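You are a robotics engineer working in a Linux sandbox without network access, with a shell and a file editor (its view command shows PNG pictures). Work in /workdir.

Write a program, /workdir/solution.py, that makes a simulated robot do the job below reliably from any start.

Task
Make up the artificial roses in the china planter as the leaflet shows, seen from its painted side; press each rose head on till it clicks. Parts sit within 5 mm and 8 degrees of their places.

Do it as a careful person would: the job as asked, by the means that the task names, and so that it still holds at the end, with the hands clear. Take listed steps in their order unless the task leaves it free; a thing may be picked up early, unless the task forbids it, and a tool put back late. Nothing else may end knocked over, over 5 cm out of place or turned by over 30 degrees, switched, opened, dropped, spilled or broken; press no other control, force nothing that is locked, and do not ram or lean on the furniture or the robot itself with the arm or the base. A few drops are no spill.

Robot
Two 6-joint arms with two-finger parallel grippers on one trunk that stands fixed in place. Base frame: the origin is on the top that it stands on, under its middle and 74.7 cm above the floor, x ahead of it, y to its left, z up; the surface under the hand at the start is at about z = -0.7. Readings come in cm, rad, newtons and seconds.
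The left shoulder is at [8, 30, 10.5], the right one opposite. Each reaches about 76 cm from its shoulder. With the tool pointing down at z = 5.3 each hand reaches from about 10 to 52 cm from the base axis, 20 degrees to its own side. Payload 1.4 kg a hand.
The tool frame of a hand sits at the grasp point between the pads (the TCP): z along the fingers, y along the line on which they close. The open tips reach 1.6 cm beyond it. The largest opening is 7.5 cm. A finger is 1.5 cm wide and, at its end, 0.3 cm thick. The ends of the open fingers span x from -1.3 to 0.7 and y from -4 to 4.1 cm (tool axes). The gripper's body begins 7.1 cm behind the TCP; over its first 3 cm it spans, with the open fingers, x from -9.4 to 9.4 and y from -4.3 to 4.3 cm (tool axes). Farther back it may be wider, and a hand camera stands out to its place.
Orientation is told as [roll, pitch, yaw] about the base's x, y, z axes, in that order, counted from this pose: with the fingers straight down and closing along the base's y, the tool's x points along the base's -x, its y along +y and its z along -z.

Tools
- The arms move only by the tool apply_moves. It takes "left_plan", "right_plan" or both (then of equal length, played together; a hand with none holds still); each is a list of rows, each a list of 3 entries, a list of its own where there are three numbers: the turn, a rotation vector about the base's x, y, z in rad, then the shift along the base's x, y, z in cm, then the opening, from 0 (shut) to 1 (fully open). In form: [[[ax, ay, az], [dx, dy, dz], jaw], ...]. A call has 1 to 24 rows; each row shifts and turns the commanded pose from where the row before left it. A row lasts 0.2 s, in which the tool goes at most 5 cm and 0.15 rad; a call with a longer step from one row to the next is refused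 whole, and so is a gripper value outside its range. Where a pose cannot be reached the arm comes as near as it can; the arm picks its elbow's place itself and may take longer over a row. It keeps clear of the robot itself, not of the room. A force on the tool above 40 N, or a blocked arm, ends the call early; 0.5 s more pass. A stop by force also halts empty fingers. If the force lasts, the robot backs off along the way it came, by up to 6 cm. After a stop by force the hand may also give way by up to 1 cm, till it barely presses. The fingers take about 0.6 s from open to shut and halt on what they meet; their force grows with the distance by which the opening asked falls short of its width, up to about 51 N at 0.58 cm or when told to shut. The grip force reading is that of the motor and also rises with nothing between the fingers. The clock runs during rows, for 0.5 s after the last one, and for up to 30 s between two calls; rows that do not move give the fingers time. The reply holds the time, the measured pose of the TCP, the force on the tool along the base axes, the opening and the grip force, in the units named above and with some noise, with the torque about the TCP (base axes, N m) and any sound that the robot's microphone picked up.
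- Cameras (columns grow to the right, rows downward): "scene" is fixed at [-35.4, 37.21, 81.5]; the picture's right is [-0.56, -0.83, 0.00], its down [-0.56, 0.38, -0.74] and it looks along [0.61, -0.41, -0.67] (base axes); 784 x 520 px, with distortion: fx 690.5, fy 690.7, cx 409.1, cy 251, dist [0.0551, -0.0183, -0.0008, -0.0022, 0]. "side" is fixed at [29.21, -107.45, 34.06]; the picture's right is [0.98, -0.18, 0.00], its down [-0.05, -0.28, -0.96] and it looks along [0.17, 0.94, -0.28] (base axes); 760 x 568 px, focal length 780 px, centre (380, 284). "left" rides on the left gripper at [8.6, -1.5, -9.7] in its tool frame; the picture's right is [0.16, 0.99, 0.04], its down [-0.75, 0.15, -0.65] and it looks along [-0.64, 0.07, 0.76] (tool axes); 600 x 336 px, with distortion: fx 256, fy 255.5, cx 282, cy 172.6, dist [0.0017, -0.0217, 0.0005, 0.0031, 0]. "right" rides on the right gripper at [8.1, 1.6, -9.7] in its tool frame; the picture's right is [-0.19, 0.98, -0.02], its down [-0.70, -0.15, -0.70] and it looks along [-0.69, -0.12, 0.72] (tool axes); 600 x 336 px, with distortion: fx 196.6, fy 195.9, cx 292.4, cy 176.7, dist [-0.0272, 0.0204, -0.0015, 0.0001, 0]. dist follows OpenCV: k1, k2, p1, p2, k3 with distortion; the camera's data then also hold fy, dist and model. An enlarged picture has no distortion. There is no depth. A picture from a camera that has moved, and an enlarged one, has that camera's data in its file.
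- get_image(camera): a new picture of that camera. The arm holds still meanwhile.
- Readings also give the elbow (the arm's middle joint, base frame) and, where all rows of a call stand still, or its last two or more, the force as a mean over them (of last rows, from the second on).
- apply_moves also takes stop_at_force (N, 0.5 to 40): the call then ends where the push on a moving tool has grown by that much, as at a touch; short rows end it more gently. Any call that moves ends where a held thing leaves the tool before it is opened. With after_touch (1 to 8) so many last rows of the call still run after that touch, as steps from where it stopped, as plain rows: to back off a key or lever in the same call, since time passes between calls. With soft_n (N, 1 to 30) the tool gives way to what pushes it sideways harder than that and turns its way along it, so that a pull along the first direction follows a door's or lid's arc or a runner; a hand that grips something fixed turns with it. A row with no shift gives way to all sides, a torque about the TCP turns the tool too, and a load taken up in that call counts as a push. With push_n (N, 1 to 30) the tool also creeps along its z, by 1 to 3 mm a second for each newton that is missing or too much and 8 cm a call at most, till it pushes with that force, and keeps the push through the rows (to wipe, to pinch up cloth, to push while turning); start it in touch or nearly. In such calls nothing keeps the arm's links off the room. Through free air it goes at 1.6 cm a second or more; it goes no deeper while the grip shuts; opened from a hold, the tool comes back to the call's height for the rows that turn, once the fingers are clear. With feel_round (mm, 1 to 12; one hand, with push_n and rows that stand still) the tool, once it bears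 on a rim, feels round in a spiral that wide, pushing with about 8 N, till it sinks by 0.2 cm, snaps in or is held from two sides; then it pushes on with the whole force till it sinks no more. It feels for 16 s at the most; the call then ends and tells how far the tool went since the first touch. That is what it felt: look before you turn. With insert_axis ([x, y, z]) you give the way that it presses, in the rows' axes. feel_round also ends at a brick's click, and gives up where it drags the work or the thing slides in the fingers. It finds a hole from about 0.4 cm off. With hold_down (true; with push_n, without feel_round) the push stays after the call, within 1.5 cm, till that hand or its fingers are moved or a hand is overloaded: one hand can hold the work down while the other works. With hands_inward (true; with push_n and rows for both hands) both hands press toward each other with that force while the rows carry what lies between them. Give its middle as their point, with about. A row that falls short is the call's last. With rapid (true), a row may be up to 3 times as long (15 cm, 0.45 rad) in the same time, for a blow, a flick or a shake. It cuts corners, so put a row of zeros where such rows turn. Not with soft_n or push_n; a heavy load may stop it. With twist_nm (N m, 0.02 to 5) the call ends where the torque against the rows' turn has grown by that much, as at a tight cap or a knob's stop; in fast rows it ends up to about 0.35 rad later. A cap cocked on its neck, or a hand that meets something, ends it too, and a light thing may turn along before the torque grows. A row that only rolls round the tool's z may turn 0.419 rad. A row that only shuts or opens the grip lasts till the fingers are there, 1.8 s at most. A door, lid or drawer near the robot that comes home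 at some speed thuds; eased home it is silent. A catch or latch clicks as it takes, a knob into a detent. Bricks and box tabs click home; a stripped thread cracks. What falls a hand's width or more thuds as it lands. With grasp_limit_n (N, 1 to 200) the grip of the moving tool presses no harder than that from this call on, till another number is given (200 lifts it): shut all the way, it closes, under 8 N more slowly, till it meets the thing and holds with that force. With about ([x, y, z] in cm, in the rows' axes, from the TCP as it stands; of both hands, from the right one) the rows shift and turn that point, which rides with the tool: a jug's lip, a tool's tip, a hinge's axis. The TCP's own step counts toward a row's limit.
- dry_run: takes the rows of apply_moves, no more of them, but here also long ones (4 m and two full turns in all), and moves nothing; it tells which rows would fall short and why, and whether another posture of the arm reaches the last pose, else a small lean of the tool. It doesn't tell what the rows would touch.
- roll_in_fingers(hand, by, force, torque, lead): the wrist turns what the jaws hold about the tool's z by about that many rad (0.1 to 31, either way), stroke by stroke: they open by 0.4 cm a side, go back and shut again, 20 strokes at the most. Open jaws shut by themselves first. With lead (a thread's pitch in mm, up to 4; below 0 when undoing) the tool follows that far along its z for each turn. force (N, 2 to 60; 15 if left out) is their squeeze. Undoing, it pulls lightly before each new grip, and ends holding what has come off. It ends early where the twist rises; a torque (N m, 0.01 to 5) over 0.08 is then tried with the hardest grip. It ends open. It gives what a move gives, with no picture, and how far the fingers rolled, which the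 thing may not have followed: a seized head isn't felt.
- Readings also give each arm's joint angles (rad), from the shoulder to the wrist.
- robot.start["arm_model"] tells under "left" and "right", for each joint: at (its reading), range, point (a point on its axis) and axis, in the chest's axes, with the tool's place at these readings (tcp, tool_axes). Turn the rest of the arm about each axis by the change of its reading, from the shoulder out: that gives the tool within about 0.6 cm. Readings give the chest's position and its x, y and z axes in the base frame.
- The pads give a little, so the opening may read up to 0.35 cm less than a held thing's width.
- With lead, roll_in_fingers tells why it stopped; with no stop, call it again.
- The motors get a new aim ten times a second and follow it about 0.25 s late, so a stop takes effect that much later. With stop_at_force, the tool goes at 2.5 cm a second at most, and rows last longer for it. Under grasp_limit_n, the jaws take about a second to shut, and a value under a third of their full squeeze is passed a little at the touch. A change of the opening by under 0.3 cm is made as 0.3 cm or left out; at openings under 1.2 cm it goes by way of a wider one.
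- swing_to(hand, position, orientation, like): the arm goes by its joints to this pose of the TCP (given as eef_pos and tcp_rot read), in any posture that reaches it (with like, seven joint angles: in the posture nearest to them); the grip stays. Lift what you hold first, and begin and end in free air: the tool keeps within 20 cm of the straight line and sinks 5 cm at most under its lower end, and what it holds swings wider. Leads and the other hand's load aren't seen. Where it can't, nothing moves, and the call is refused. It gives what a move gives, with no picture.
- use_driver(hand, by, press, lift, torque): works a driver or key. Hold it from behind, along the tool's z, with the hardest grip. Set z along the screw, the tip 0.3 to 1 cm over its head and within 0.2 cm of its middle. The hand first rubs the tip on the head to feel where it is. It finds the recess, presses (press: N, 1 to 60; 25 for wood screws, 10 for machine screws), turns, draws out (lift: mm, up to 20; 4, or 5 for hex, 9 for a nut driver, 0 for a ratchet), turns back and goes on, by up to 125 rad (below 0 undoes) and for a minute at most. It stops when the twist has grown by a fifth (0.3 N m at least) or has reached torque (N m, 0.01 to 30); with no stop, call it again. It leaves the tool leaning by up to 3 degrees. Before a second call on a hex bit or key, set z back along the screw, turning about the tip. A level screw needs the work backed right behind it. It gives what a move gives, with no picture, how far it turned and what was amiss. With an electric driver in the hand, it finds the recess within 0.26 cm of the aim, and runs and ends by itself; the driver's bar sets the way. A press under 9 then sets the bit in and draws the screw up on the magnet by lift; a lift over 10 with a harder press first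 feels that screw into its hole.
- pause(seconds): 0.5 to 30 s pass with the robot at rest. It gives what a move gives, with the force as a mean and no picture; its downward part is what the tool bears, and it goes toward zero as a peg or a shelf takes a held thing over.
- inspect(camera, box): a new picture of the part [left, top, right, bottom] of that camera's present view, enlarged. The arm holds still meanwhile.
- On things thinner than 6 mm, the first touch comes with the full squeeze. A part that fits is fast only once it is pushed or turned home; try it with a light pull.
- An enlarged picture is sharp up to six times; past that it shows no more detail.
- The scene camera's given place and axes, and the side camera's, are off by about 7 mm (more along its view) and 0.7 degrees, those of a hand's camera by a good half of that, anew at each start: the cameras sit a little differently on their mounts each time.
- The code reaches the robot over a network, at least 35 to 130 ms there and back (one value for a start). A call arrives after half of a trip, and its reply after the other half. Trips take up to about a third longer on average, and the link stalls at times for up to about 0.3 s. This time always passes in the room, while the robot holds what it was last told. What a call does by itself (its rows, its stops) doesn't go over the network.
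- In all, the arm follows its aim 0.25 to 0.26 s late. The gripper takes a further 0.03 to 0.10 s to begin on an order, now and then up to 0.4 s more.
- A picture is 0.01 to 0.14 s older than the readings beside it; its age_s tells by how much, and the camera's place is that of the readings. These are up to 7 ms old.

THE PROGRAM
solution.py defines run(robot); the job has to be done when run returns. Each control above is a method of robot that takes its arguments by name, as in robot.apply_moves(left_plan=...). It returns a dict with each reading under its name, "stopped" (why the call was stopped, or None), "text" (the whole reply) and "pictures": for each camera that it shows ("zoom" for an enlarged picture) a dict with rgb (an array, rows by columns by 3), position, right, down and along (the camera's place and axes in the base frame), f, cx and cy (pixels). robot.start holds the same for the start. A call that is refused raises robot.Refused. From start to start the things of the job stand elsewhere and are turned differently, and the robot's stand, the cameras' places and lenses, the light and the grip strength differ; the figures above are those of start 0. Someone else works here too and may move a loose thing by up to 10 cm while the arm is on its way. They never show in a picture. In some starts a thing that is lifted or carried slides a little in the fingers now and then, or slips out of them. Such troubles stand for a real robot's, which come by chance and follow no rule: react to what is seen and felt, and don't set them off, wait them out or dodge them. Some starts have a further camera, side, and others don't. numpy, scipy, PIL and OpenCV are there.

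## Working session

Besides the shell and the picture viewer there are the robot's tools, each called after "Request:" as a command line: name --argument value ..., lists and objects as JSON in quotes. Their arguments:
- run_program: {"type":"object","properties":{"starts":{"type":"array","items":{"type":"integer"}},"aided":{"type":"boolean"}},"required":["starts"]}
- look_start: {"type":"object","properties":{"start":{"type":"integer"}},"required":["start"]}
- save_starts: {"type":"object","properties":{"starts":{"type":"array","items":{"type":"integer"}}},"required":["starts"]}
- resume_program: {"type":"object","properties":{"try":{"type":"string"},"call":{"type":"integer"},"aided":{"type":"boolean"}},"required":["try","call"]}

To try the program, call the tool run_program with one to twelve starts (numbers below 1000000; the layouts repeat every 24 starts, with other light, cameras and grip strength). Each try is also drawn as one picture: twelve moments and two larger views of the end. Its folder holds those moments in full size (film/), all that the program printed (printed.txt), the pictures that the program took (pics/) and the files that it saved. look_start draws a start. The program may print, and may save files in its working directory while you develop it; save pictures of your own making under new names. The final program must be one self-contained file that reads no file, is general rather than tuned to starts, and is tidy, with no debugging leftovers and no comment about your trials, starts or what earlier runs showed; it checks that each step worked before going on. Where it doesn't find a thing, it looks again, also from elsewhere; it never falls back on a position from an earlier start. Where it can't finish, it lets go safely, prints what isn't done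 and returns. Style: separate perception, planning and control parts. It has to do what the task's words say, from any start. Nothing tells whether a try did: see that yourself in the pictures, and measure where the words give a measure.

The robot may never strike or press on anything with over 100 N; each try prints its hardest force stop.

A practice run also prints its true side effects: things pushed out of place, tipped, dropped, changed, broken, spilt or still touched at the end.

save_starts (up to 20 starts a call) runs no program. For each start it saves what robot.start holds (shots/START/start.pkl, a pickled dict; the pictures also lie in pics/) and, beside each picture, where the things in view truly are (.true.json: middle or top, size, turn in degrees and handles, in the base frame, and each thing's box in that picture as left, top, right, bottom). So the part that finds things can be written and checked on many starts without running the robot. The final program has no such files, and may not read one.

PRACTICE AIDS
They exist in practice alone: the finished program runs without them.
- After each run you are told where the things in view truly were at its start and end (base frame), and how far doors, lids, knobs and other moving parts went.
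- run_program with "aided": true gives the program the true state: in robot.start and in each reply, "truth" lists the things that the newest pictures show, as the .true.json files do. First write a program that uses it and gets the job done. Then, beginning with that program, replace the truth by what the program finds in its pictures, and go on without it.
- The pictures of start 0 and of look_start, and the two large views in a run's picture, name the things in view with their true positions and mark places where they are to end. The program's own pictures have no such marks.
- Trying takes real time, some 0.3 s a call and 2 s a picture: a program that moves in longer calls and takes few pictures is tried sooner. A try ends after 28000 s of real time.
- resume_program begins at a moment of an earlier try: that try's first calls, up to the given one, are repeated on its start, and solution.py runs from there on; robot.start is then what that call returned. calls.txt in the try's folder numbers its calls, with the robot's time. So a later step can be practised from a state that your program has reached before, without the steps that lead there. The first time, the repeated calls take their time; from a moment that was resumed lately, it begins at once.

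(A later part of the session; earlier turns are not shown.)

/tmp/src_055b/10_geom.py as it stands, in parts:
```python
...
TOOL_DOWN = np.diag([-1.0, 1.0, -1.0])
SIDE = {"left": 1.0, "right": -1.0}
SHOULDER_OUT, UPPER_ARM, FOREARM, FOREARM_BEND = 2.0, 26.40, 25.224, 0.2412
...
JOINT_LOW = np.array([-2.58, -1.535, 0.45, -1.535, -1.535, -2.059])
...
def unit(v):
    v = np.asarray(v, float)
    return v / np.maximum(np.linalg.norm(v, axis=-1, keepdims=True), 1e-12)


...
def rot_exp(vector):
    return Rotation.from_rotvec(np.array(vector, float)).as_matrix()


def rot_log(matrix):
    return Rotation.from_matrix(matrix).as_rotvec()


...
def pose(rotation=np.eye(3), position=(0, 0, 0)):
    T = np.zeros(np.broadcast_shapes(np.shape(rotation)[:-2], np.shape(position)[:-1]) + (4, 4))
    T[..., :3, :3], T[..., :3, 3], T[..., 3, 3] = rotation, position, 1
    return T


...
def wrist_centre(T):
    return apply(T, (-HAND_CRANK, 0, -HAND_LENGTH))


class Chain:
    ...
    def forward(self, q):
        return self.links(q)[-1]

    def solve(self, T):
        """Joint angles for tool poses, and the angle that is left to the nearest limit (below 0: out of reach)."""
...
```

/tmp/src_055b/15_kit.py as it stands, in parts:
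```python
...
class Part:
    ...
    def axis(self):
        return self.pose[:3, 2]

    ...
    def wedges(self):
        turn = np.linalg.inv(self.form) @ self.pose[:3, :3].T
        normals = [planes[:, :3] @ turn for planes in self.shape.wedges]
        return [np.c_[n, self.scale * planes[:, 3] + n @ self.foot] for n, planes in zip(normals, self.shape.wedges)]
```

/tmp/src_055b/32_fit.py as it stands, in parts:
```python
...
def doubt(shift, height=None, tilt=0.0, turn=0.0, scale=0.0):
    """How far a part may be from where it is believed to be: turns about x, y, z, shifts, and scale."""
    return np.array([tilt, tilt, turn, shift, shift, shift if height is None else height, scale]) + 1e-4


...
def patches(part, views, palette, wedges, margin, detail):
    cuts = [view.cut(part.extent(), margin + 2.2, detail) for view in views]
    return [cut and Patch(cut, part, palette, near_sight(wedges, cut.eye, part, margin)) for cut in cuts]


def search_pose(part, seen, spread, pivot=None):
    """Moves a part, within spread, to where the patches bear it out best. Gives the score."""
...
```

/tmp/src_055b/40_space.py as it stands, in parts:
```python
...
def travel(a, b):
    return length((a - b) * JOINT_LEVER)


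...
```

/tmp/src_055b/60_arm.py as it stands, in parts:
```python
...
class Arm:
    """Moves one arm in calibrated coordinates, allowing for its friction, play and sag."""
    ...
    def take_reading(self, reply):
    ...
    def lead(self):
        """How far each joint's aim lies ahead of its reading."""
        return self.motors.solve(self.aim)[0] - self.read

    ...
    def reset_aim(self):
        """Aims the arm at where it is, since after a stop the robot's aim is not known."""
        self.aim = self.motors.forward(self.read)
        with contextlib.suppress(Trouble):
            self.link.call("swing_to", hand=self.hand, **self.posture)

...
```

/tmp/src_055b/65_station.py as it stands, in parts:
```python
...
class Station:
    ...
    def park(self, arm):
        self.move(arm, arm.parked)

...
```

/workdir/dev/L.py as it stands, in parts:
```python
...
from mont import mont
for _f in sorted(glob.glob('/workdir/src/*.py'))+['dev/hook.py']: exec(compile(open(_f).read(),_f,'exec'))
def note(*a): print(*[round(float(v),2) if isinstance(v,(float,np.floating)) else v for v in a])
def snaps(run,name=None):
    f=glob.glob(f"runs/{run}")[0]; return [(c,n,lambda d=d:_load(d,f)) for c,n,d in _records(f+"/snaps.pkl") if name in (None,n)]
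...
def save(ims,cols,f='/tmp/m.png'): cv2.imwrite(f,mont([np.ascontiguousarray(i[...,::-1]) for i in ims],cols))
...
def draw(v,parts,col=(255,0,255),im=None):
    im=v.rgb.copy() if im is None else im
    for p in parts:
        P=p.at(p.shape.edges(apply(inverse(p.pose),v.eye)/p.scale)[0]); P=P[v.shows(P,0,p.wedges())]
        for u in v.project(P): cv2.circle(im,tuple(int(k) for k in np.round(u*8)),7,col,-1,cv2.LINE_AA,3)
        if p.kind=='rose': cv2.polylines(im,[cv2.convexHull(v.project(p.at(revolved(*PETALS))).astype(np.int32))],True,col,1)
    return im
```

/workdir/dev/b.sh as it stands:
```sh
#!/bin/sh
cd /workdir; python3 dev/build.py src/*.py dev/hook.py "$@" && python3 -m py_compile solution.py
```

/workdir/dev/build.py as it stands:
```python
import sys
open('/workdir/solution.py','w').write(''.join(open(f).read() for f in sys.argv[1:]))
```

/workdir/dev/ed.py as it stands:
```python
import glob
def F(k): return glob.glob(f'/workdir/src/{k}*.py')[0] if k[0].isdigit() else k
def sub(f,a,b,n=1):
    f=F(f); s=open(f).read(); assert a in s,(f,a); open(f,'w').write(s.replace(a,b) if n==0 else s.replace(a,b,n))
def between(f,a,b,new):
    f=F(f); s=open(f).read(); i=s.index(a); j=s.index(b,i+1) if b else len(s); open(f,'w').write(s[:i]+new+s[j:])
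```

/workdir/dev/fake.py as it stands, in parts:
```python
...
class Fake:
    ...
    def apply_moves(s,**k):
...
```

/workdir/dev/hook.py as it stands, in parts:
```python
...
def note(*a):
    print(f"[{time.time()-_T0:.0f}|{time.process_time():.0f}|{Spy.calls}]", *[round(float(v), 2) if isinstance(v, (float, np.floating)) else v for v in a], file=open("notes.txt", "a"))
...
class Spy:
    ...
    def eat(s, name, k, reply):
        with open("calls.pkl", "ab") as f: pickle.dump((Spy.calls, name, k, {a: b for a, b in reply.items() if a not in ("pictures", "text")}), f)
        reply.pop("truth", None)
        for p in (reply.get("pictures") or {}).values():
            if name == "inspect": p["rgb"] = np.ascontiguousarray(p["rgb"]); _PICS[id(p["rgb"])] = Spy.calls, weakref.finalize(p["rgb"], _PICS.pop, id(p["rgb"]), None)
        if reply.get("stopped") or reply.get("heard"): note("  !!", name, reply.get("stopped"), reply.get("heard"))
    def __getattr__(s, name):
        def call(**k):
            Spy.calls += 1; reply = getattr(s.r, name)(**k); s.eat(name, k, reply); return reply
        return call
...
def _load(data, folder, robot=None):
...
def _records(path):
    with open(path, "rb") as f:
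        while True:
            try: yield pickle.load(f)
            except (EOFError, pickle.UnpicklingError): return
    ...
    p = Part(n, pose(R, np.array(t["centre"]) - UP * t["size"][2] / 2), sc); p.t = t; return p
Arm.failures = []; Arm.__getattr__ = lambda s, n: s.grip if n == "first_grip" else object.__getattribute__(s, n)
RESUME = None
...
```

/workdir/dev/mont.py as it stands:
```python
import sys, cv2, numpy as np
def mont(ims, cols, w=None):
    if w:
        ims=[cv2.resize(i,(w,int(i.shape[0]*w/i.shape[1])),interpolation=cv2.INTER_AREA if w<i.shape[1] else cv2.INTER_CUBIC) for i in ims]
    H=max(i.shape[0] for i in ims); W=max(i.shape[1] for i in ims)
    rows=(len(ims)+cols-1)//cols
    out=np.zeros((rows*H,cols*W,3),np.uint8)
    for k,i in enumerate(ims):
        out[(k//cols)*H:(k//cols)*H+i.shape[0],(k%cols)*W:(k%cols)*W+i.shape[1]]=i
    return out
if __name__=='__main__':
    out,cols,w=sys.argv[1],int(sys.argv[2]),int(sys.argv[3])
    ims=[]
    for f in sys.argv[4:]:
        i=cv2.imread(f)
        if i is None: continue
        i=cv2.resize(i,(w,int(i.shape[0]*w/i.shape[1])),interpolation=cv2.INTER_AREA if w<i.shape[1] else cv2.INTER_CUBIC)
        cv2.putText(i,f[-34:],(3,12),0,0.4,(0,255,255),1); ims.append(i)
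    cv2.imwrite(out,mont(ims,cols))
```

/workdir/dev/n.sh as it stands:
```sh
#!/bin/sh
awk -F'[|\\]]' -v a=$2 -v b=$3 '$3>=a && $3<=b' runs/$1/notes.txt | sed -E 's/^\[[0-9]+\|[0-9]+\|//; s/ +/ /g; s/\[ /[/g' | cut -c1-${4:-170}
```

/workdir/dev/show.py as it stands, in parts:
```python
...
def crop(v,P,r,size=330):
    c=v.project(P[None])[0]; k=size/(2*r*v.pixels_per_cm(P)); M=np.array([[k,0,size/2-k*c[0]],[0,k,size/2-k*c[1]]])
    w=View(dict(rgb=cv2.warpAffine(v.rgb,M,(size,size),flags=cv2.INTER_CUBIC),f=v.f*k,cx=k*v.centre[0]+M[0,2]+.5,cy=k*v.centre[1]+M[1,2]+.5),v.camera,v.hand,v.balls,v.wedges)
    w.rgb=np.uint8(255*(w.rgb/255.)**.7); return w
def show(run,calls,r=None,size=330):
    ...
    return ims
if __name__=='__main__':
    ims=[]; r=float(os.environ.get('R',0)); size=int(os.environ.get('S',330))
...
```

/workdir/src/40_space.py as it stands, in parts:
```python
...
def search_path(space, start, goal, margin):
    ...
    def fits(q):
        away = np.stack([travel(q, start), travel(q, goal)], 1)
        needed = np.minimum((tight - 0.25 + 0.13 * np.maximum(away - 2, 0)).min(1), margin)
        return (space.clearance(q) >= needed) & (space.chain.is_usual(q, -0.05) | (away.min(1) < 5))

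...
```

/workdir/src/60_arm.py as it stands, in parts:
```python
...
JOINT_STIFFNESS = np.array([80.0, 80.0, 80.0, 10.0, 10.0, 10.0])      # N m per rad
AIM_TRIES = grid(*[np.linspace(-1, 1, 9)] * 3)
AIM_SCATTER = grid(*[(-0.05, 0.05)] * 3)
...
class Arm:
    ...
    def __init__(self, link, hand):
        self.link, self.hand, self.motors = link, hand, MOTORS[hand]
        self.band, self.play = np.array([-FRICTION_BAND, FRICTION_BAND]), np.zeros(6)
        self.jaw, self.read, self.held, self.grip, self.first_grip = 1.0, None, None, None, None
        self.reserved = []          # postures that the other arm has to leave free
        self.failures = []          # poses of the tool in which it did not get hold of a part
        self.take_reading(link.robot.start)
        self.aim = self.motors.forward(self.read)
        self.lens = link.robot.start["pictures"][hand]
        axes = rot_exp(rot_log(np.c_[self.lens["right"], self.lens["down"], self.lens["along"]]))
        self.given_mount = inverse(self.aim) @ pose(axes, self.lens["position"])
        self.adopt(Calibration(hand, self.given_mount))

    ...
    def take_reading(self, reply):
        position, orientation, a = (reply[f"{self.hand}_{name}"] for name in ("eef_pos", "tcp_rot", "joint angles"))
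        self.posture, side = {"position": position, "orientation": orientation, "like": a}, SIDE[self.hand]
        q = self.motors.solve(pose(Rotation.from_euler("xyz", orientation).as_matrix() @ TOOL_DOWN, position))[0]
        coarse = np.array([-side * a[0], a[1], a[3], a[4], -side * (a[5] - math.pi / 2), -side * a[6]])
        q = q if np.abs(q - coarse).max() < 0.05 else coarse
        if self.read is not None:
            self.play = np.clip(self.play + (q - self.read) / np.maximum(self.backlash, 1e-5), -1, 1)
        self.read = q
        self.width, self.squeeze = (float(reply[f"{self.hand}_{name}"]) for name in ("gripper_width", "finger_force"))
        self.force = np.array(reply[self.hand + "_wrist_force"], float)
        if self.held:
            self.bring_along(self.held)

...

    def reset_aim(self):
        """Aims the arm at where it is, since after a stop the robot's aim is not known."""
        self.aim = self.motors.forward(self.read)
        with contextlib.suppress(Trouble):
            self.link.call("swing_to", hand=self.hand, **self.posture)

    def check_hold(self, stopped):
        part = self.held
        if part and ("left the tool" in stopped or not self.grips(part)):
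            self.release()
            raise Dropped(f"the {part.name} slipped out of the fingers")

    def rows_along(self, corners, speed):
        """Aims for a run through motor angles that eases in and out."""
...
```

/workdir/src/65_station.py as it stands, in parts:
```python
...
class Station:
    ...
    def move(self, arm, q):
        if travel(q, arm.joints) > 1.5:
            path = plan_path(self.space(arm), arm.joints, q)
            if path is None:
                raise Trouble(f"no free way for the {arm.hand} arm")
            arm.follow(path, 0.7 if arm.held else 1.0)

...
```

```bash
cd /workdir && grep -n "^JOINT_LOW\|^JOINT_HIGH\|FOREARM_BEND =\|^SHOULDER_OUT\|^UPPER_ARM" src/10_geom.py; cat dev/aimdrift.py | head -30; cat > /tmp/t.py <<'E'
exec(open('dev/L.py').read())
np.set_printoptions(precision=3)
R=list(_records('runs/056_start221/calls.pkl'))
print([j['range'] for j in R[0][3]['arm_model']['left']['joints']] if 'joints' in R[0][3]['arm_model']['left'] else R[0][3]['arm_model']['left'].keys())
c,n,l=[s for s in snaps('056_start221','fit_joint') if s[0]==373][0]
arm=l()[0].station.arms[0]
aim=arm.aim
out=[]
for k in (372,370):
  for row in R[k][2]['left_plan'][::-1]:
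    out.append(arm.motors.solve(aim)[0])
    aim=pose(rot_exp(-np.array(row[0]))@aim[:3,:3],aim[:3,3]-row[1])
for q in out[:26][::-1]: print(q)
print(arm.read, arm.aim[:3,3], R[372][3]['left_eef_pos'], rot_log(arm.aim[:3,:3].T@arm.motors.forward(arm.read)[:3,:3]))
E
python3 /tmp/t.py
```

```text
10:SHOULDER_OUT, UPPER_ARM, FOREARM, FOREARM_BEND = 2.0, 26.40, 25.224, 0.2412
12:JOINT_LOW = np.array([-2.58, -1.535, 0.45, -1.535, -1.535, -2.059])
13:JOINT_HIGH = np.array([2.58, 2.059, 3.054, 1.535, 1.535, 2.059])
exec(open('dev/L.py').read())
for run in sorted(glob.glob('runs/'+sys.argv[1])):
  R=list(_records(run+'/calls.pkl'))
  for h in SIDE:
    aim=np.array(R[0][3][h+'_eef_pos']); D=[]
    for c,n,k,r in R[1:]:
        if h+'_plan' in k:
            aim=aim+np.sum([p[1] for p in k[h+'_plan']],0)
            if r.get('stopped') or any('out of reach' in key for key in r): aim=np.array(r[h+'_eef_pos']); print('  reset',h,c)
            D.append(np.r_[c,aim-r[h+'_eef_pos']])
            odd=[key for key in r if not key.startswith(('left','right','chest')) and key not in('clock','stopped','truth','heard')]
            if odd and len(sys.argv)>2: print(c,h,{o:r[o] for o in odd})
    D=np.array(D); w=int(sys.argv[3]) if len(sys.argv)>3 else 40
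    print(run[5:],h,' '.join(f"{int(D[i,0])}:{np.median(D[i:i+w,1:],0).round(1)}" for i in range(0,min(len(D)-10,w*12),w)).replace('0.','.'))
dict_keys(['at', 'range', 'point', 'axis', 'slides', 'tcp', 'tool_axes'])Traceback (most recent call last):
  File "/tmp/t.py", line 10, in <module>
    for row in R[k][2]['left_plan'][::-1]:
               ~~~~~~~^^^^^^^^^^^^^
KeyError: 'left_plan'
```

```bash
cd /workdir && sed -i "s/^R=list(_records('runs\/056_start221\/calls.pkl'))/R={r[0]:r for r in _records('runs\/056_start221\/calls.pkl')}; print(R[0][3]['arm_model']['left']['range']); print([(k,R[k][1],list(R[k][2])) for k in range(368,375)])/" /tmp/t.py; python3 /tmp/t.py
```

```text
[[-2.58309, 3.01942], [-1.53589, 2.05949], [0.0, 0.0], [0.03491, 3.05433], [-1.53589, 1.53589], [0.03491, 3.10669], [-2.05949, 2.05949]]
[(368, 'apply_moves', ['right_plan']), (369, 'inspect', ['camera', 'box']), (370, 'apply_moves', ['left_plan']), (371, 'inspect', ['camera', 'box']), (372, 'apply_moves', ['left_plan']), (373, 'inspect', ['camera', 'box']), (374, 'swing_to', ['hand', 'position', 'orientation', 'like'])]
dict_keys(['at', 'range', 'point', 'axis', 'slides', 'tcp', 'tool_axes'])
[-1.293  0.359  1.378  0.397 -0.681 -0.8  ]
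[-1.293  0.359  1.378  0.397 -0.681 -0.8  ]
[-1.285  0.371  1.355  0.42  -0.646 -0.748]
[-1.268  0.395  1.309  0.467 -0.575 -0.641]
[-1.252  0.421  1.261  0.517 -0.505 -0.533]
[-1.235  0.446  1.214  0.566 -0.433 -0.425]
[-1.218  0.472  1.164  0.617 -0.359 -0.314]
[-1.2    0.498  1.117  0.666 -0.285 -0.201]
[-1.183  0.525  1.066  0.719 -0.21  -0.087]
[-1.165  0.552  1.014  0.772 -0.133  0.029]
[-1.146  0.58   0.962  0.826 -0.054  0.147]
[-1.127  0.607  0.91   0.879  0.026  0.268]
[-1.108  0.636  0.857  0.935  0.107  0.39 ]
[-1.089  0.666  0.801  0.992  0.189  0.515]
[-1.069  0.695  0.746  1.049  0.272  0.642]
[-1.049  0.724  0.692  1.106  0.357  0.771]
[-1.029  0.754  0.634  1.165  0.445  0.903]
[-1.008  0.787  0.573  1.227  0.533  1.036]
[-0.998  0.801  0.548  1.255  0.577  1.103]
[-0.998  0.801  0.548  1.255  0.577  1.103]
[-0.978  0.8    0.565  1.197  0.591  1.12 ]
[-0.939  0.794  0.605  1.077  0.617  1.155]
[-0.901  0.792  0.641  0.962  0.644  1.19 ]
[-0.881  0.788  0.662  0.901  0.657  1.207]
[-0.881  0.788  0.662  0.901  0.657  1.207]
[-0.881  0.788  0.662  0.901  0.657  1.207]
[-0.88   1.115 -0.003  1.309  0.676  1.225] [ 38.58 -20.4   20.65] [38.17, -20.05, 20.07] [ 0.056  0.002 -0.026]
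```

```bash
cd /workdir && cat > /tmp/t.py <<'E'
exec(open('dev/L.py').read())
for f in sorted(glob.glob('runs/05[456]*')+glob.glob('runs/04[23]*')):
    low=[]
    for r in _records(f+'/calls.pkl'):
        for h in SIDE:
            a=r[3].get(h+'_joint angles')
            if a and a[3]<0.42 and h+'_plan' in r[2]: low.append((r[0],h[0],a[3]))
    if low: print(f[5:],low[:8])
E
python3 /tmp/t.py; python3 dev/aimdrift.py 056_start221 | cut -c1-400; sed -n 372,373p runs/056_start221/calls.txt | cut -c1-600
```

```text
055_start201 [(852, 'r', 0.333), (855, 'r', 0.286), (856, 'r', 0.29), (859, 'r', 0.354), (862, 'r', 0.328), (863, 'r', 0.342)]
056_start221 [(372, 'l', -0.003)]
  reset left 69
056_start221 left 1:[-.1 -.3 -.3] 234:[-.2 -.3 -.9]
056_start221 right 2:[-.1  .1  .1] 165:[-.1  .2  .1] 229:[.  .1 . ] 285:[-.   .1  .3] 343:[-.2  .3  .4]
372 637.9 s inspect
373 669.0 s swing_to
```

```bash
cd /workdir && python3 - <<'E'
import sys; sys.path.insert(0,'dev')
from ed import *
between('60','    def reset_aim(self):','    def check_hold','''    def reset_aim(self):
        """Aims the arm at where it is, since after a stop its aim is not known. An elbow that is straight is bent."""
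        q, side = self.motors.solve(self.motors.forward(self.read))[0], SIDE[self.hand]
        if self.read[2] < STRAIGHT_ELBOW:
            q += (JOINT_LOW[2] + 0.15 - q[2]) * np.array([0, -0.5, 1, -0.5, 0, 0])
        self.aim, self.adrift = self.motors.forward(q), True
        with contextlib.suppress(Trouble):
            self.link.call("swing_to", hand=self.hand, position=self.aim[:3, 3].tolist(),
                           orientation=Rotation.from_matrix(self.aim[:3, :3] @ TOOL_DOWN.T).as_euler("xyz").tolist(),
                           like=np.r_[-side * q[0], q[1], 0, q[2:4], math.pi / 2 - side * q[4], -side * q[5]].tolist())
            self.adrift = False

''')
sub('60','''        self.posture, side = {"position": position, "orientation": orientation, "like": a}, SIDE[self.hand]
''','''        side = SIDE[self.hand]
''')
sub('60','''        self.aim = self.motors.forward(self.read)
        self.lens''','''        self.aim, self.adrift = self.motors.forward(self.read), False
        self.lens''')
sub('60','''AIM_TRIES =''','''STRAIGHT_ELBOW = FOREARM_BEND + 0.1
AIM_TRIES =''')
sub('65','''        if travel(q, arm.joints) > 1.5:
''','''        if arm.adrift or arm.read[2] < STRAIGHT_ELBOW:
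            arm.reset_aim()
        if travel(q, arm.joints) > 1.5:
''')
sub('40','(away.min(1) < 5))','(away.min(1) < 10))')
sub('dev/hook.py','Arm.failures = [];','Arm.failures = []; Arm.adrift = False;')
sub('dev/hook.py','''            Spy.calls += 1; reply = getattr(s.r, name)(**k); s.eat(name, k, reply); return reply''','''            try: reply = getattr(s.r, name)(**k)
            except s.Refused as e: note("  !! REFUSED", name, k.get("hand"), str(e)[:150]); raise
            Spy.calls += 1; s.eat(name, k, reply); return reply''')
E
cat > exp/flip.py <<'E'
def run(robot):
    robot = Spy(robot); folder = "/workdir/runs/056_start221"
    I = _load([r for r in _records(folder + "/snaps.pkl") if r[0] == 373 and r[1] == "fit_joint"][0][2], folder, robot)[0]
    st = I.station; arm = st.arms[0]
    for a in st.arms: a.take_reading(st.link.call("pause", seconds=0.5))
    print(arm.read)
    arm.reset_aim(); print(arm.read, arm.adrift, arm.lead())
    st.park(arm); print(arm.read, arm.lead())
E
dev/b.sh exp/flip.py; sed -n 369,373p runs/056_start221/calls.txt | cut -c1-100; cat > /tmp/t.py <<'E'
exec(open('dev/L.py').read())
for f in sorted(glob.glob('runs/05[456]*')):
    R=list(_records(f+'/calls.pkl')); have={r[0] for r in R}
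    n=sum(r[1]=='swing_to' for r in R)
    if n: print(f[5:],n,[k for k in range(max(have)) if k not in have])
E
python3 /tmp/t.py
```

```text
369 632.1 s apply_moves
370 632.2 s inspect
371 637.7 s apply_moves
372 637.9 s inspect
373 669.0 s swing_to
054_start191 4 []
054_start192 2 []
054_start193 10 [590, 592]
054_start195 2 []
054_start196 16 []
054_start204 2 []
055_start198 18 []
055_start200 14 []
055_start201 20 []
055_start202 2 []
055_start203 4 []
055_start206 2 []
055_start207 16 []
056_start221 23 [70]
056_start223 2 []
056_start224 6 []
056_start225 2 []
056_start227 10 []
056_start228 2 []
```

Request:
resume_program --try "056_start221" --call 371

```text
start 221: the program ran to its end; ended at 646 s after 5 calls; force stops 0; side effects: fl stem4 is still touched; picture: runs/057_start221/film.png
truly, at the start (base frame, cm): china planter middle [37.8, -24.8, 2.0], turned -93.0 degrees; stem block middle [17.5, -21.3, 2.2], turned -86.0 degrees; short flower stem middle [41.7, 12.5, 5.5], turned -90.0 degrees; medium flower stem middle [41.8, 0.4, 7.1], turned -90.0 degrees; leaf pair middle [35.0, 7.4, 0.1], turned 166.0 degrees; long flower stem middle [41.4, 16.6, 8.8], turned -90.0 degrees; leaf pair middle [25.3, -6.2, 0.1], turned -101.0 degrees; medium flower stem middle [41.7, 8.3, 7.1], turned -90.0 degrees; leaf pair middle [18.5, 3.2, 0.1], turned 104.0 degrees; short flower stem middle [41.8, 4.4, 5.5], turned -90.0 degrees; yellow rose head middle [9.7, -52.1, 0.9], turned -131.0 degrees; white rose head middle [55.7, -62.5, 0.9], turned 150.0 degrees; blue rose head middle [51.6, -52.2, 0.9], turned 117.0 degrees; red rose head middle [29.5, -67.0, 0.9], turned -169.0 degrees; pink rose head middle [47.0, -30.3,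 0.9], turned 33.0 degrees; rose planter leaflet middle [63.3, -20.7, 13.5], turned -92.0 degrees
truly, at the end (base frame, cm): china planter middle [37.8, -24.8, 2.0], turned -93.0 degrees; stem block middle [37.9, -24.9, 3.2], turned -93.0 degrees; short flower stem middle [41.7, 12.5, 5.5], turned -90.0 degrees; medium flower stem middle [38.2, -20.0, 7.5], turned -138.0 degrees; leaf pair middle [35.0, 7.4, 0.1], turned 166.0 degrees; long flower stem middle [37.9, -24.8, 9.1], turned -138.0 degrees; leaf pair middle [25.3, -6.2, 0.1], turned -101.0 degrees; medium flower stem middle [38.0, -29.9, 16.1], turned -123.0 degrees; leaf pair middle [18.5, 3.2, 0.1], turned 104.0 degrees; short flower stem middle [41.8, 4.4, 5.5], turned -90.0 degrees; yellow rose head middle [9.7, -52.1, 0.9], turned -131.0 degrees; white rose head middle [55.7, -62.5, 0.9], turned 150.0 degrees; blue rose head middle [51.6, -52.2, 0.9], turned 117.0 degrees; red rose head middle [29.5, -67.0, 0.9], turned -169.0 degrees; pink rose head middle [17.2, -16.6, 0.9], turned 13.0 degrees; rose planter leaflet middle [63.3, -20.7, 13.5], turned -92.0 degrees
[-0.88  0.87  0.53  1.02  0.68  1.22]
[-0.88  0.86  0.53  1.02  0.68  1.22] False [ 0.    0.01 -0.    0.    0.   -0.  ]
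[ 1.   -0.55  1.44  1.28  0.01  0.01] [ 0.   -0.    0.    0.01 -0.01 -0.01]
```

```bash
cd /workdir && cat > exp/flip.py <<'E'
def run(robot):
    robot = Spy(robot); folder = "/workdir/runs/056_start221"
    I = _load([r for r in _records(folder + "/snaps.pkl") if r[0] == 373 and r[1] == "fit_joint"][0][2], folder, robot)[0]
    st = I.station; arm = st.arms[0]
    for a in st.arms: a.take_reading(st.link.call("pause", seconds=0.5))
    print(arm.read)
    q, side = np.array([-0.88, 1.09, 0.05, 1.29, 0.676, 1.225]), 1; T = arm.motors.forward(q)
    try:
        st.link.call("swing_to", hand="left", position=T[:3, 3].tolist(), orientation=Rotation.from_matrix(T[:3, :3] @ TOOL_DOWN.T).as_euler("xyz").tolist(),
                           like=np.r_[-side * q[0], q[1], 0, q[2:4], math.pi / 2 - side * q[4], -side * q[5]].tolist())
        arm.aim = T
    except Trouble as t: print(t)
    print(arm.read)
    for k in range(3):
        if arm.read[2] > 0.2:
            d = unit(wrist_centre(arm.aim) - arm.motors.foot)
            r = robot.apply_moves(left_plan=[[[0, 0, 0], (0.5 * d).tolist(), 0]] * 2 + [[[0, 0, 0], (-0.3 * d).tolist(), 0]] * 2); arm.take_reading(r); print(arm.read)
    st.park(arm); print(arm.read, arm.adrift, arm.lead())
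E
dev/b.sh exp/flip.py
```

```text
(no output)
```

Request:
resume_program --try "056_start221" --call 371

```text
start 221: the program ran to its end; ended at 650 s after 9 calls; force stops 0; side effects: fl stem4 is still touched; picture: runs/058_start221/film.png
truly, at the start (base frame, cm): china planter middle [37.8, -24.8, 2.0], turned -93.0 degrees; stem block middle [17.5, -21.3, 2.2], turned -86.0 degrees; short flower stem middle [41.7, 12.5, 5.5], turned -90.0 degrees; medium flower stem middle [41.8, 0.4, 7.1], turned -90.0 degrees; leaf pair middle [35.0, 7.4, 0.1], turned 166.0 degrees; long flower stem middle [41.4, 16.6, 8.8], turned -90.0 degrees; leaf pair middle [25.3, -6.2, 0.1], turned -101.0 degrees; medium flower stem middle [41.7, 8.3, 7.1], turned -90.0 degrees; leaf pair middle [18.5, 3.2, 0.1], turned 104.0 degrees; short flower stem middle [41.8, 4.4, 5.5], turned -90.0 degrees; yellow rose head middle [9.7, -52.1, 0.9], turned -131.0 degrees; white rose head middle [55.7, -62.5, 0.9], turned 150.0 degrees; blue rose head middle [51.6, -52.2, 0.9], turned 117.0 degrees; red rose head middle [29.5, -67.0, 0.9], turned -169.0 degrees; pink rose head middle [47.0, -30.3, 0.9], turned 33.0 degrees; rose planter leaflet middle [63.3, -20.7, 13.5], turned -92.0 degrees
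truly, at the end (base frame, cm): china planter middle [37.8, -24.8, 2.0], turned -93.0 degrees; stem block middle [37.9, -24.9, 3.2], turned -93.0 degrees; short flower stem middle [41.7, 12.5, 5.5], turned -90.0 degrees; medium flower stem middle [38.2, -20.0, 7.5], turned -138.0 degrees; leaf pair middle [35.0, 7.4, 0.1], turned 166.0 degrees; long flower stem middle [37.9, -24.8, 9.1], turned -138.0 degrees; leaf pair middle [25.3, -6.2, 0.1], turned -101.0 degrees; medium flower stem middle [38.0, -29.9, 16.1], turned -123.0 degrees; leaf pair middle [18.5, 3.2, 0.1], turned 104.0 degrees; short flower stem middle [41.8, 4.4, 5.5], turned -90.0 degrees; yellow rose head middle [9.7, -52.1, 0.9], turned -131.0 degrees; white rose head middle [55.7, -62.5, 0.9], turned 150.0 degrees; blue rose head middle [51.6, -52.2, 0.9], turned 117.0 degrees; red rose head middle [29.5, -67.0, 0.9], turned -169.0 degrees; pink rose head middle [17.2, -16.6, 0.9], turned 13.0 degrees; rose planter leaflet middle [63.3, -20.7, 13.5], turned -92.0 degrees
[-0.88  0.87  0.53  1.02  0.68  1.22]
[-0.88  0.88  0.44  1.08  0.68  1.22]
[-0.88  0.95  0.32  1.14  0.68  1.23]
[-0.88  0.95  0.31  1.15  0.68  1.23]
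[-0.88  0.95  0.31  1.15  0.68  1.23]
[ 0.98 -0.54  1.44  1.29 -0.01 -0.  ] False [ 0.02 -0.    0.01  0.01  0.01 -0.  ]
```

```bash
cd /workdir && dev/n.sh 056_start224 490 560 180 | grep -v -E "sink"; echo; dev/n.sh 056_start224 825 875 150 | grep -v -E "enter|press|sink"; echo;  dev/n.sh 056_start227 650 760 150 | grep -v -E "enter|press|sink|joint"; dev/n.sh 056_start230 660 670 150
```

```text
494] place leaf 1.41 [0.85 0.85] 0.78 [31.2 9.15 8.84] [0. 0.01 1. ]
494] check leaf offset 0.13 high -0.11 twist 0.0 True
494] take leaf -1.77 left tilt 0.6 [0.5 0.1 1.91] [36.38 25.17 -1.24] None
498] place leaf 1.82 [0.9] 0.94 [36.48 24.96 -1.25] [0.01 0.02 1. ]
498] confirm [-0.17 0.07 0.13]
502] grip [-0.09 -0.04 -0.03] 1.05 [-0.4 -0.2 0.6] 2.8
504] carry -1.07 [-1.02 0.08 1.88 0.73 -0.37 -0.65]
510] joint 1 [0.82 0.64 0.86 0.83] [0.43, 0.88] rel [0.7 0.24 3.01] tilt [-0. 0.05] [0. 0.02] twist 0.01 slip [-0.17 0.04 0.09] cross 1.0
515] joint 0 [0.8 0.65 0.8 0.74] [0.66, 0.96] rel [0.24 0.05 0.49] tilt [0.01 0.01] [0.01 0.02] twist -0.01 slip [-0.07 0.01 0.07] cross 1.0
520] joint 0 [0.84 0.69 0.73 0.86] [0.6, 0.68] rel [0.21 -0.07 0.51] tilt [0. 0.01] [0. 0.02] twist -0.02 slip [-0.06 0.01 0.08] cross 1.0
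524] joint 0 [0.79 0.59 0.68 0.83] [0.6, 0.62] rel [0.19 -0.13 0.48] tilt [0. 0.] [0. 0.02] twist -0.03 slip [-0.09 0.02 0.1 ] cross 1.0
529] joint 0 [0.71 0.55 0.83 0.86] [0.52, 0.73] rel [0.23 0.01 0.25] tilt [-0. 0.] [0. 0.02] twist -0.04 slip [-0.15 0.04 0.16] cross 1.0
529] joint 1 [0.78 0.81 0.91 0.88] [0.58, 0.85] rel [-1.04 0.16 0.45] tilt [0.03 -0. ] [0. 0.02] twist 0.0 slip [0.43 -0.13 -0.54] cross 1.0
529] TROUBLE the leaf could not be brought over the medium stem
533] carry -0.77 [-1.03 0.08 1.88 0.72 -0.4 -0.62]
538] joint 1 [0.81 0.8 0.84 0.85] [0.64, 0.53] rel [-0.13 -0.1 2.2 ] tilt [0.01 0.01] [-0. 0.02] twist -0.01 slip [-0.06 0.02 0.08] cross 0.89
544] joint 0 [0.79 0.91 0.86 0.83] [0.65, 0.5] rel [-0.02 -0.01 0.5 ] tilt [0. 0.] [-0. 0.02] twist 0.0 slip [-0.01 0.03 0.01] cross 0.89
547] enter [-0.02 -0.01] -0.27
548] enter [-0.08 0.1 ] 0.43
556] joint 0 [0.81 0.83 0.89 0.83] [0.94, 0.8] rel [0.03 -0.13 -4.91] tilt [-0.02 0.02] [-0. 0.01] twist -0.02 slip [-0.01 -0.01 0.01] cross 0.89
556] straight [0.05 -0.05 0. ] 4.91 [-0.5 -1.4 0.4]

825] straight [0.02 -0.03 0.04] 0.94 [1.4 1.4 1.2]
830] place pink rose 1.28 0.98 [27.06 1.03 13.3 ] [-0.04 0. 1. ]
830] check pink rose offset 0.24 high 0.06 twist 0.0 True
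830] take white rose -33.36 left tilt 2.84 [0.27 -0. -0.58] [34.28 -6.82 2.73] [27.71 8.99 35.39]
834] place white rose 0.98 0.98 [34.08 -6.81 2.89] [0.43 -0.2 -0.88]
834] confirm [0.17 -0.02 -0.19]
839] !! apply_moves stopped in row 1 (left hand): the held thing left the tool; the commanded pose is now the measured one None
841] TROUBLE the left arm stopped short: stopped in row 1 (left hand): the held thing left the tool; the commanded pose is now the measured one
850] place white rose 1.3 1.0 [35.02 -7.07 -0.27] [-0.03 -0.65 0.76]
850] take white rose -3.0 right tilt 0.6 [0. 0.28 2.43] [35.02 -7.07 -0.27] None
854] place white rose 1.41 1.0 [34.99 -6.95 -0.19] [-0.02 -0.65 0.76]
854] confirm [0.13 0.01 -0.06]
861] grip [0.17 0.07 0.08] 3.36 [-1.3 0.6 0.5] 15.3
863] carry -0.45 [0.93 0.21 1.42 0.93 -0.1 -0.12]
868] joint 1 [0.86 0.54 0.65 0.84] [0.89, 0.69] rel [0.25 -0.37 2.82] tilt [0.12 0.17] [-0. 0.01] twist 0.0 slip [0.55 0.07 -0.62] cross 1.0
874] joint 0 [0.64 0.89 0.9 0.78] [0.63, 0.2] rel [-0.02 0.11 0.52] tilt [-0. 0.] [0. 0.02] twist 0.0 slip [-0.13 -0.02 0.16] cross 1.0

651] straight [-0. -0.01 -0. ] 5.49 [2.1 -2.4 1.5]
656] place leaf 1.25 [0.76 0.83] 0.84 [34.21 -10.66 14.28] [-0. -0. 1.]
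656] check leaf offset 0.04 high -0.16 twist 0.04 True
656] take yellow rose -6.75 right tilt 3.14 [-0. -0. -0.59] [15.79 -35.58 4.12] [31.44 1.84 28.31]
660] place yellow rose 0.73 0.99 [15.14 -35.74 3.99] [-0.22 0.16 -0.96]
660] confirm [0.64 -0. 0.23]
664] !! apply_moves stopped in row 1 (right hand): the held thing left the tool; the commanded pose is now the measured one None
666] TROUBLE the right arm stopped short: stopped in row 1 (right hand): the held thing left the tool; the commanded pose is now the measured one
676] place yellow rose 1.23 0.98 [15.11 -34.87 0.22] [-0.23 0.65 0.73]
681] place yellow rose 1.3 0.97 [14.99 -34.86 0.35] [-0.21 0.65 0.73]
681] TROUBLE no hand can get at the yellow rose
688] place yellow rose 1.3 0.98 [15.04 -34.79 0.27] [-0.22 0.64 0.74]
693] place planter 1.83 [0.85 0.91] 0.73 [34.27 -10.54 0. ] [-0. -0. 1.]
693] TROUBLE no hand can get at the yellow rose
699] place yellow rose 0.92 0.97 [15.12 -34.4 0.27] [-0.18 0.65 0.74]
699] TROUBLE no hand can get at the yellow rose
705] place yellow rose 0.95 0.93 [15.03 -34.65 0.42] [-0.12 0.68 0.73]
709] place planter 1.91 [0.87 0.88] 0.72 [34.17 -10.58 0.15] [-0. -0. 1.]
709] take yellow rose -39.65 right tilt 0.45 [0.15 -0.15 2.69] [15.03 -34.65 0.42] [18.34 -15.01 -0.23]
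712] place yellow rose 1.04 0.94 [14.67 -34.07 0.63] [-0.12 0.68 0.72]
712] confirm [0.62 0.04 -0.35]
718] grip [-0.29 -0.1 0. ] 3.75 [1.5 1. 2.7] 15.8
720] carry -0.77 [1.18 0.33 2.04 1.19 0.17 -0.4 ]
738] place yellow rose 0.89 0.88 [18.27 -15.5 -0.21] [-0.01 0.04 1. ]
738] take yellow rose -0.71 left tilt 0.6 [0.24 -0.14 2.66] [18.27 -15.5 -0.21] None
743] place yellow rose 1.26 0.98 [18.24 -14.85 -0.18] [-0.01 0.04 1. ]
743] confirm [0.47 0.15 -0.4 ]
751] grip [0.07 -0.09 0.11] 3.81 [-0.8 2.8 0.9] 16.2
753] carry -0.49 [-0.73 0.2 1.6 0.77 0.23 0.33]
663] grip [0.23 -0.08 0.13] 3.32 [-1.6 -0.3 -0.2] 16.7
665] carry -0.62 [1.09 0.52 1.11 0.92 -0.08 -0.08]
667] skipped no free way for the left arm
669] joint 1 [0.62 0.77 0.69 0.71] [1.0, 0.8] rel [0.62 0.14 2.59] tilt [-0.03 -0.02] [-0. -0.] twist 0.0 slip [-0.34 0.02 0.13] cross 0.93
```

```bash
cd /workdir && grep "white rose" runs/056_start224/notes.txt | sed -E 's/ +/ /g' | cut -c1-130 | head -6;  grep "yellow rose" runs/056_start227/notes.txt | sed -E 's/ +/ /g' | cut -c1-130 | head -5; for r in runs/05[456]*; do awk -F'[|\\]]' '$3<262' $r/notes.txt | grep "place .* rose" | sed -E 's/ +/ /g; s/ \]/]/g' | awk -v r=$r '{z=$NF; sub(/\]/,"",z); if (z+0<0.9) print r,$0}'; done | cut -c1-150
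```

```text
[171|25|107] white rose [0.79, 0.34, 0.3] [1.24]
[542|92|199] place white rose 0.89 0.97 [34.28 -6.82 2.73] [ 0.42 -0.21 -0.88]
[1368|170|830] take white rose -33.36 left tilt 2.84 [ 0.27 -0. -0.58] [34.28 -6.82 2.73] [27.71 8.99 35.39]
[1374|170|834] place white rose 0.98 0.98 [34.08 -6.81 2.89] [ 0.43 -0.2 -0.88]
[1388|172|850] place white rose 1.3 1.0 [35.02 -7.07 -0.27] [-0.03 -0.65 0.76]
[1391|174|850] take white rose -3.0 right tilt 0.6 [0. 0.28 2.43] [35.02 -7.07 -0.27] None
[157|18|101] yellow rose [0.8, 0.0, 0.0] [1.22]
[411|55|185] place yellow rose 0.97 0.95 [ 15.79 -35.58 4.12] [-0.22 0.16 -0.96]
[1007|117|656] take yellow rose -6.75 right tilt 3.14 [-0. -0. -0.59] [ 15.79 -35.58 4.12] [31.44 1.84 28.31]
[1014|117|660] place yellow rose 0.73 0.99 [ 15.14 -35.74 3.99] [-0.22 0.16 -0.96]
[1031|118|676] place yellow rose 1.23 0.98 [ 15.11 -34.87 0.22] [-0.23 0.65 0.73]
runs/054_start189 [429|54|175] place red rose 0.93 0.94 [ 12.09 -49.26 3.58] [ 0.22 0.32 -0.92]
runs/054_start189 [461|59|193] place white rose 0.43 0.45 [-7.44 11.79 1.07] [0.77 0.63 0.1]
runs/054_start189 [468|60|197] place white rose 0.23 0.0 [-6.15 16.31 2.8] [-0.03 -0.98 -0.18]
runs/054_start195 [407|58|188] place blue rose 0.09 0.0 [ 44.94 -40.6 2.76] [ 0.94 0.33 -0.09]
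runs/054_start195 [425|60|196] place blue rose 0.12 0.0 [ 46.15 -41.23 0.47] [0.67 0.42 0.62]
runs/054_start195 [461|63|220] place blue rose 1.22 0.82 [ 31.54 -47.47 3.38] [-0.01 -0.06 -1.]
runs/055_start201 [600|98|232] place yellow rose 0.11 0.0 [ 40.8 -14.76 2.04] [ 0.01 -1. 0.02]
runs/055_start201 [639|101|258] place yellow rose 1.37 0.91 [ 33.58 -13.71 1.11] [ 0.66 -0.24 0.72]
runs/055_start203 [451|58|185] place pink rose 0.93 0.95 [ 27.13 -61.26 2.73] [-0.9 0.39 -0.2]
runs/055_start213 [486|64|197] place white rose 1.21 0.91 [ 43.49 -29.44 0.35] [0.56 0.4 0.73]
runs/056_start223 [395|52|183] place pink rose 0.86 0.83 [ 15.41 -28.96 2.68] [ 0.89 0.44 -0.09]
runs/056_start224 [542|92|199] place white rose 0.89 0.97 [34.28 -6.82 2.73] [ 0.42 -0.21 -0.88]
runs/056_start227 [411|55|185] place yellow rose 0.97 0.95 [ 15.79 -35.58 4.12] [-0.22 0.16 -0.96]
```

```bash
cd /workdir && cat > /tmp/t.py <<'E'
exec(open('dev/show.py').read().split("if __name__")[0])
ims=[]
for run,call in (('054_start189',175),('055_start203',185),('056_start223',183),('056_start224',199),('056_start227',185),('054_start195',220)):
  for c,n,l in snaps(run,'fit'):
    if c==call:
        I,part,views,spread,guesses=l()
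        print(run,part.name,part.foot,part.axis,'floor',round(I.station.floor,2),'elev',[round(float(unit(v.eye-part.middle)[2]),2) for v in views],[v.hand for v in views])
        seen=patches(part,views,I.palette,I.station.wedges([part]),1.4,12); res=[]
        for k,g in enumerate(guesses):
            part.pose=g
            s=search_pose(part,seen,np.maximum(spread,doubt(0,0,.2,.2)) if k else spread); res.append((round(float(s),2),round(float(np.arccos(part.axis[2])),1)))
            if k==0: p0=part.pose
        print(res)
        part.pose=p0
        for v in views:
            w=crop(v,part.middle,4.5); ims.append(draw(w,[part])[::-1,::-1])
save(ims,4)
E
python3 /tmp/t.py
```

```text
054_start189 red rose [ 12.97 -48.91  -0.03] [0. 0. 1.] floor -0.18 elev [0.85, 0.63] ['right', 'right']
[(0.88, 0.0), (0.9, 0.8), (0.89, 0.8), (0.74, 0.5), (0.71, 0.5), (0.8, 0.6), (0.82, 0.8), (0.76, 1.6), (0.79, 1.4), (0.7, 1.6), (0.79, 1.5), (0.63, 1.4), (0.72, 1.6), (0.92, 2.7)]
055_start203 pink rose [ 25.71 -60.62  -0.72] [-0.    0.01  1.  ] floor -0.17 elev [0.61, 0.61] ['right', 'right']
[(0.81, 0.1), (0.57, 0.6), (0.6, 0.8), (0.74, 0.7), (0.86, 0.4), (0.86, 0.3), (0.77, 0.4), (0.7, 1.7), (0.74, 1.5), (0.68, 1.5), (0.79, 1.8), (1.0, 1.8), (0.8, 1.7), (0.68, 3.0)]
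056_start223 pink rose [ 17.08 -28.14   0.74] [-0.  0.  1.] floor 0.34 elev [0.66, 0.58] ['right', 'right']
[(0.84, 0.0), (0.75, 0.7), (0.78, 1.1), (0.87, 0.6), (0.73, 0.5), (0.69, 0.8), (0.75, 0.6), (0.71, 1.5), (0.78, 1.4), (0.76, 1.5), (0.75, 1.4), (0.59, 1.4), (0.69, 1.7), (0.81, 2.9)]
056_start224 white rose [34.9  -7.15 -0.55] [-0.  0.  1.] floor -0.91 elev [0.8, 0.61] ['left', 'left']
[(0.92, 0.1), (0.71, 0.7), (0.67, 0.7), (0.77, 0.8), (0.91, 0.6), (0.95, 0.5), (0.86, 0.6), (0.61, 1.5), (0.72, 1.7), (0.8, 1.5), (0.83, 1.5), (0.83, 1.4), (0.72, 1.6), (0.95, 2.7)]
056_start227 yellow rose [ 15.8  -34.93  -0.51] [-0.  0.  1.] floor -0.23 elev [0.89, 0.64] ['right', 'right']
[(0.97, 0.0), (0.92, 0.8), (0.89, 0.6), (0.82, 0.8), (0.78, 0.3), (0.77, 0.5), (0.87, 0.6), (0.72, 1.4), (0.83, 1.7), (0.7, 1.5), (0.71, 1.4), (0.69, 1.6), (0.7, 1.4), (1.02, 2.9)]
054_start195 blue rose [ 31.42 -45.55  -0.57] [ 0.02 -0.73  0.68] floor -0.38 elev [0.89, 0.65] ['right', 'right']
[(0.55, 0.8), (0.87, 0.2), (0.66, 0.9), (0.76, 0.7), (0.85, 0.7), (0.91, 0.5), (0.65, 0.5), (0.63, 1.7), (0.55, 1.5), (0.89, 1.9), (0.9, 1.5), (0.68, 1.2), (0.75, 1.7), (1.28, 3.1)]
```

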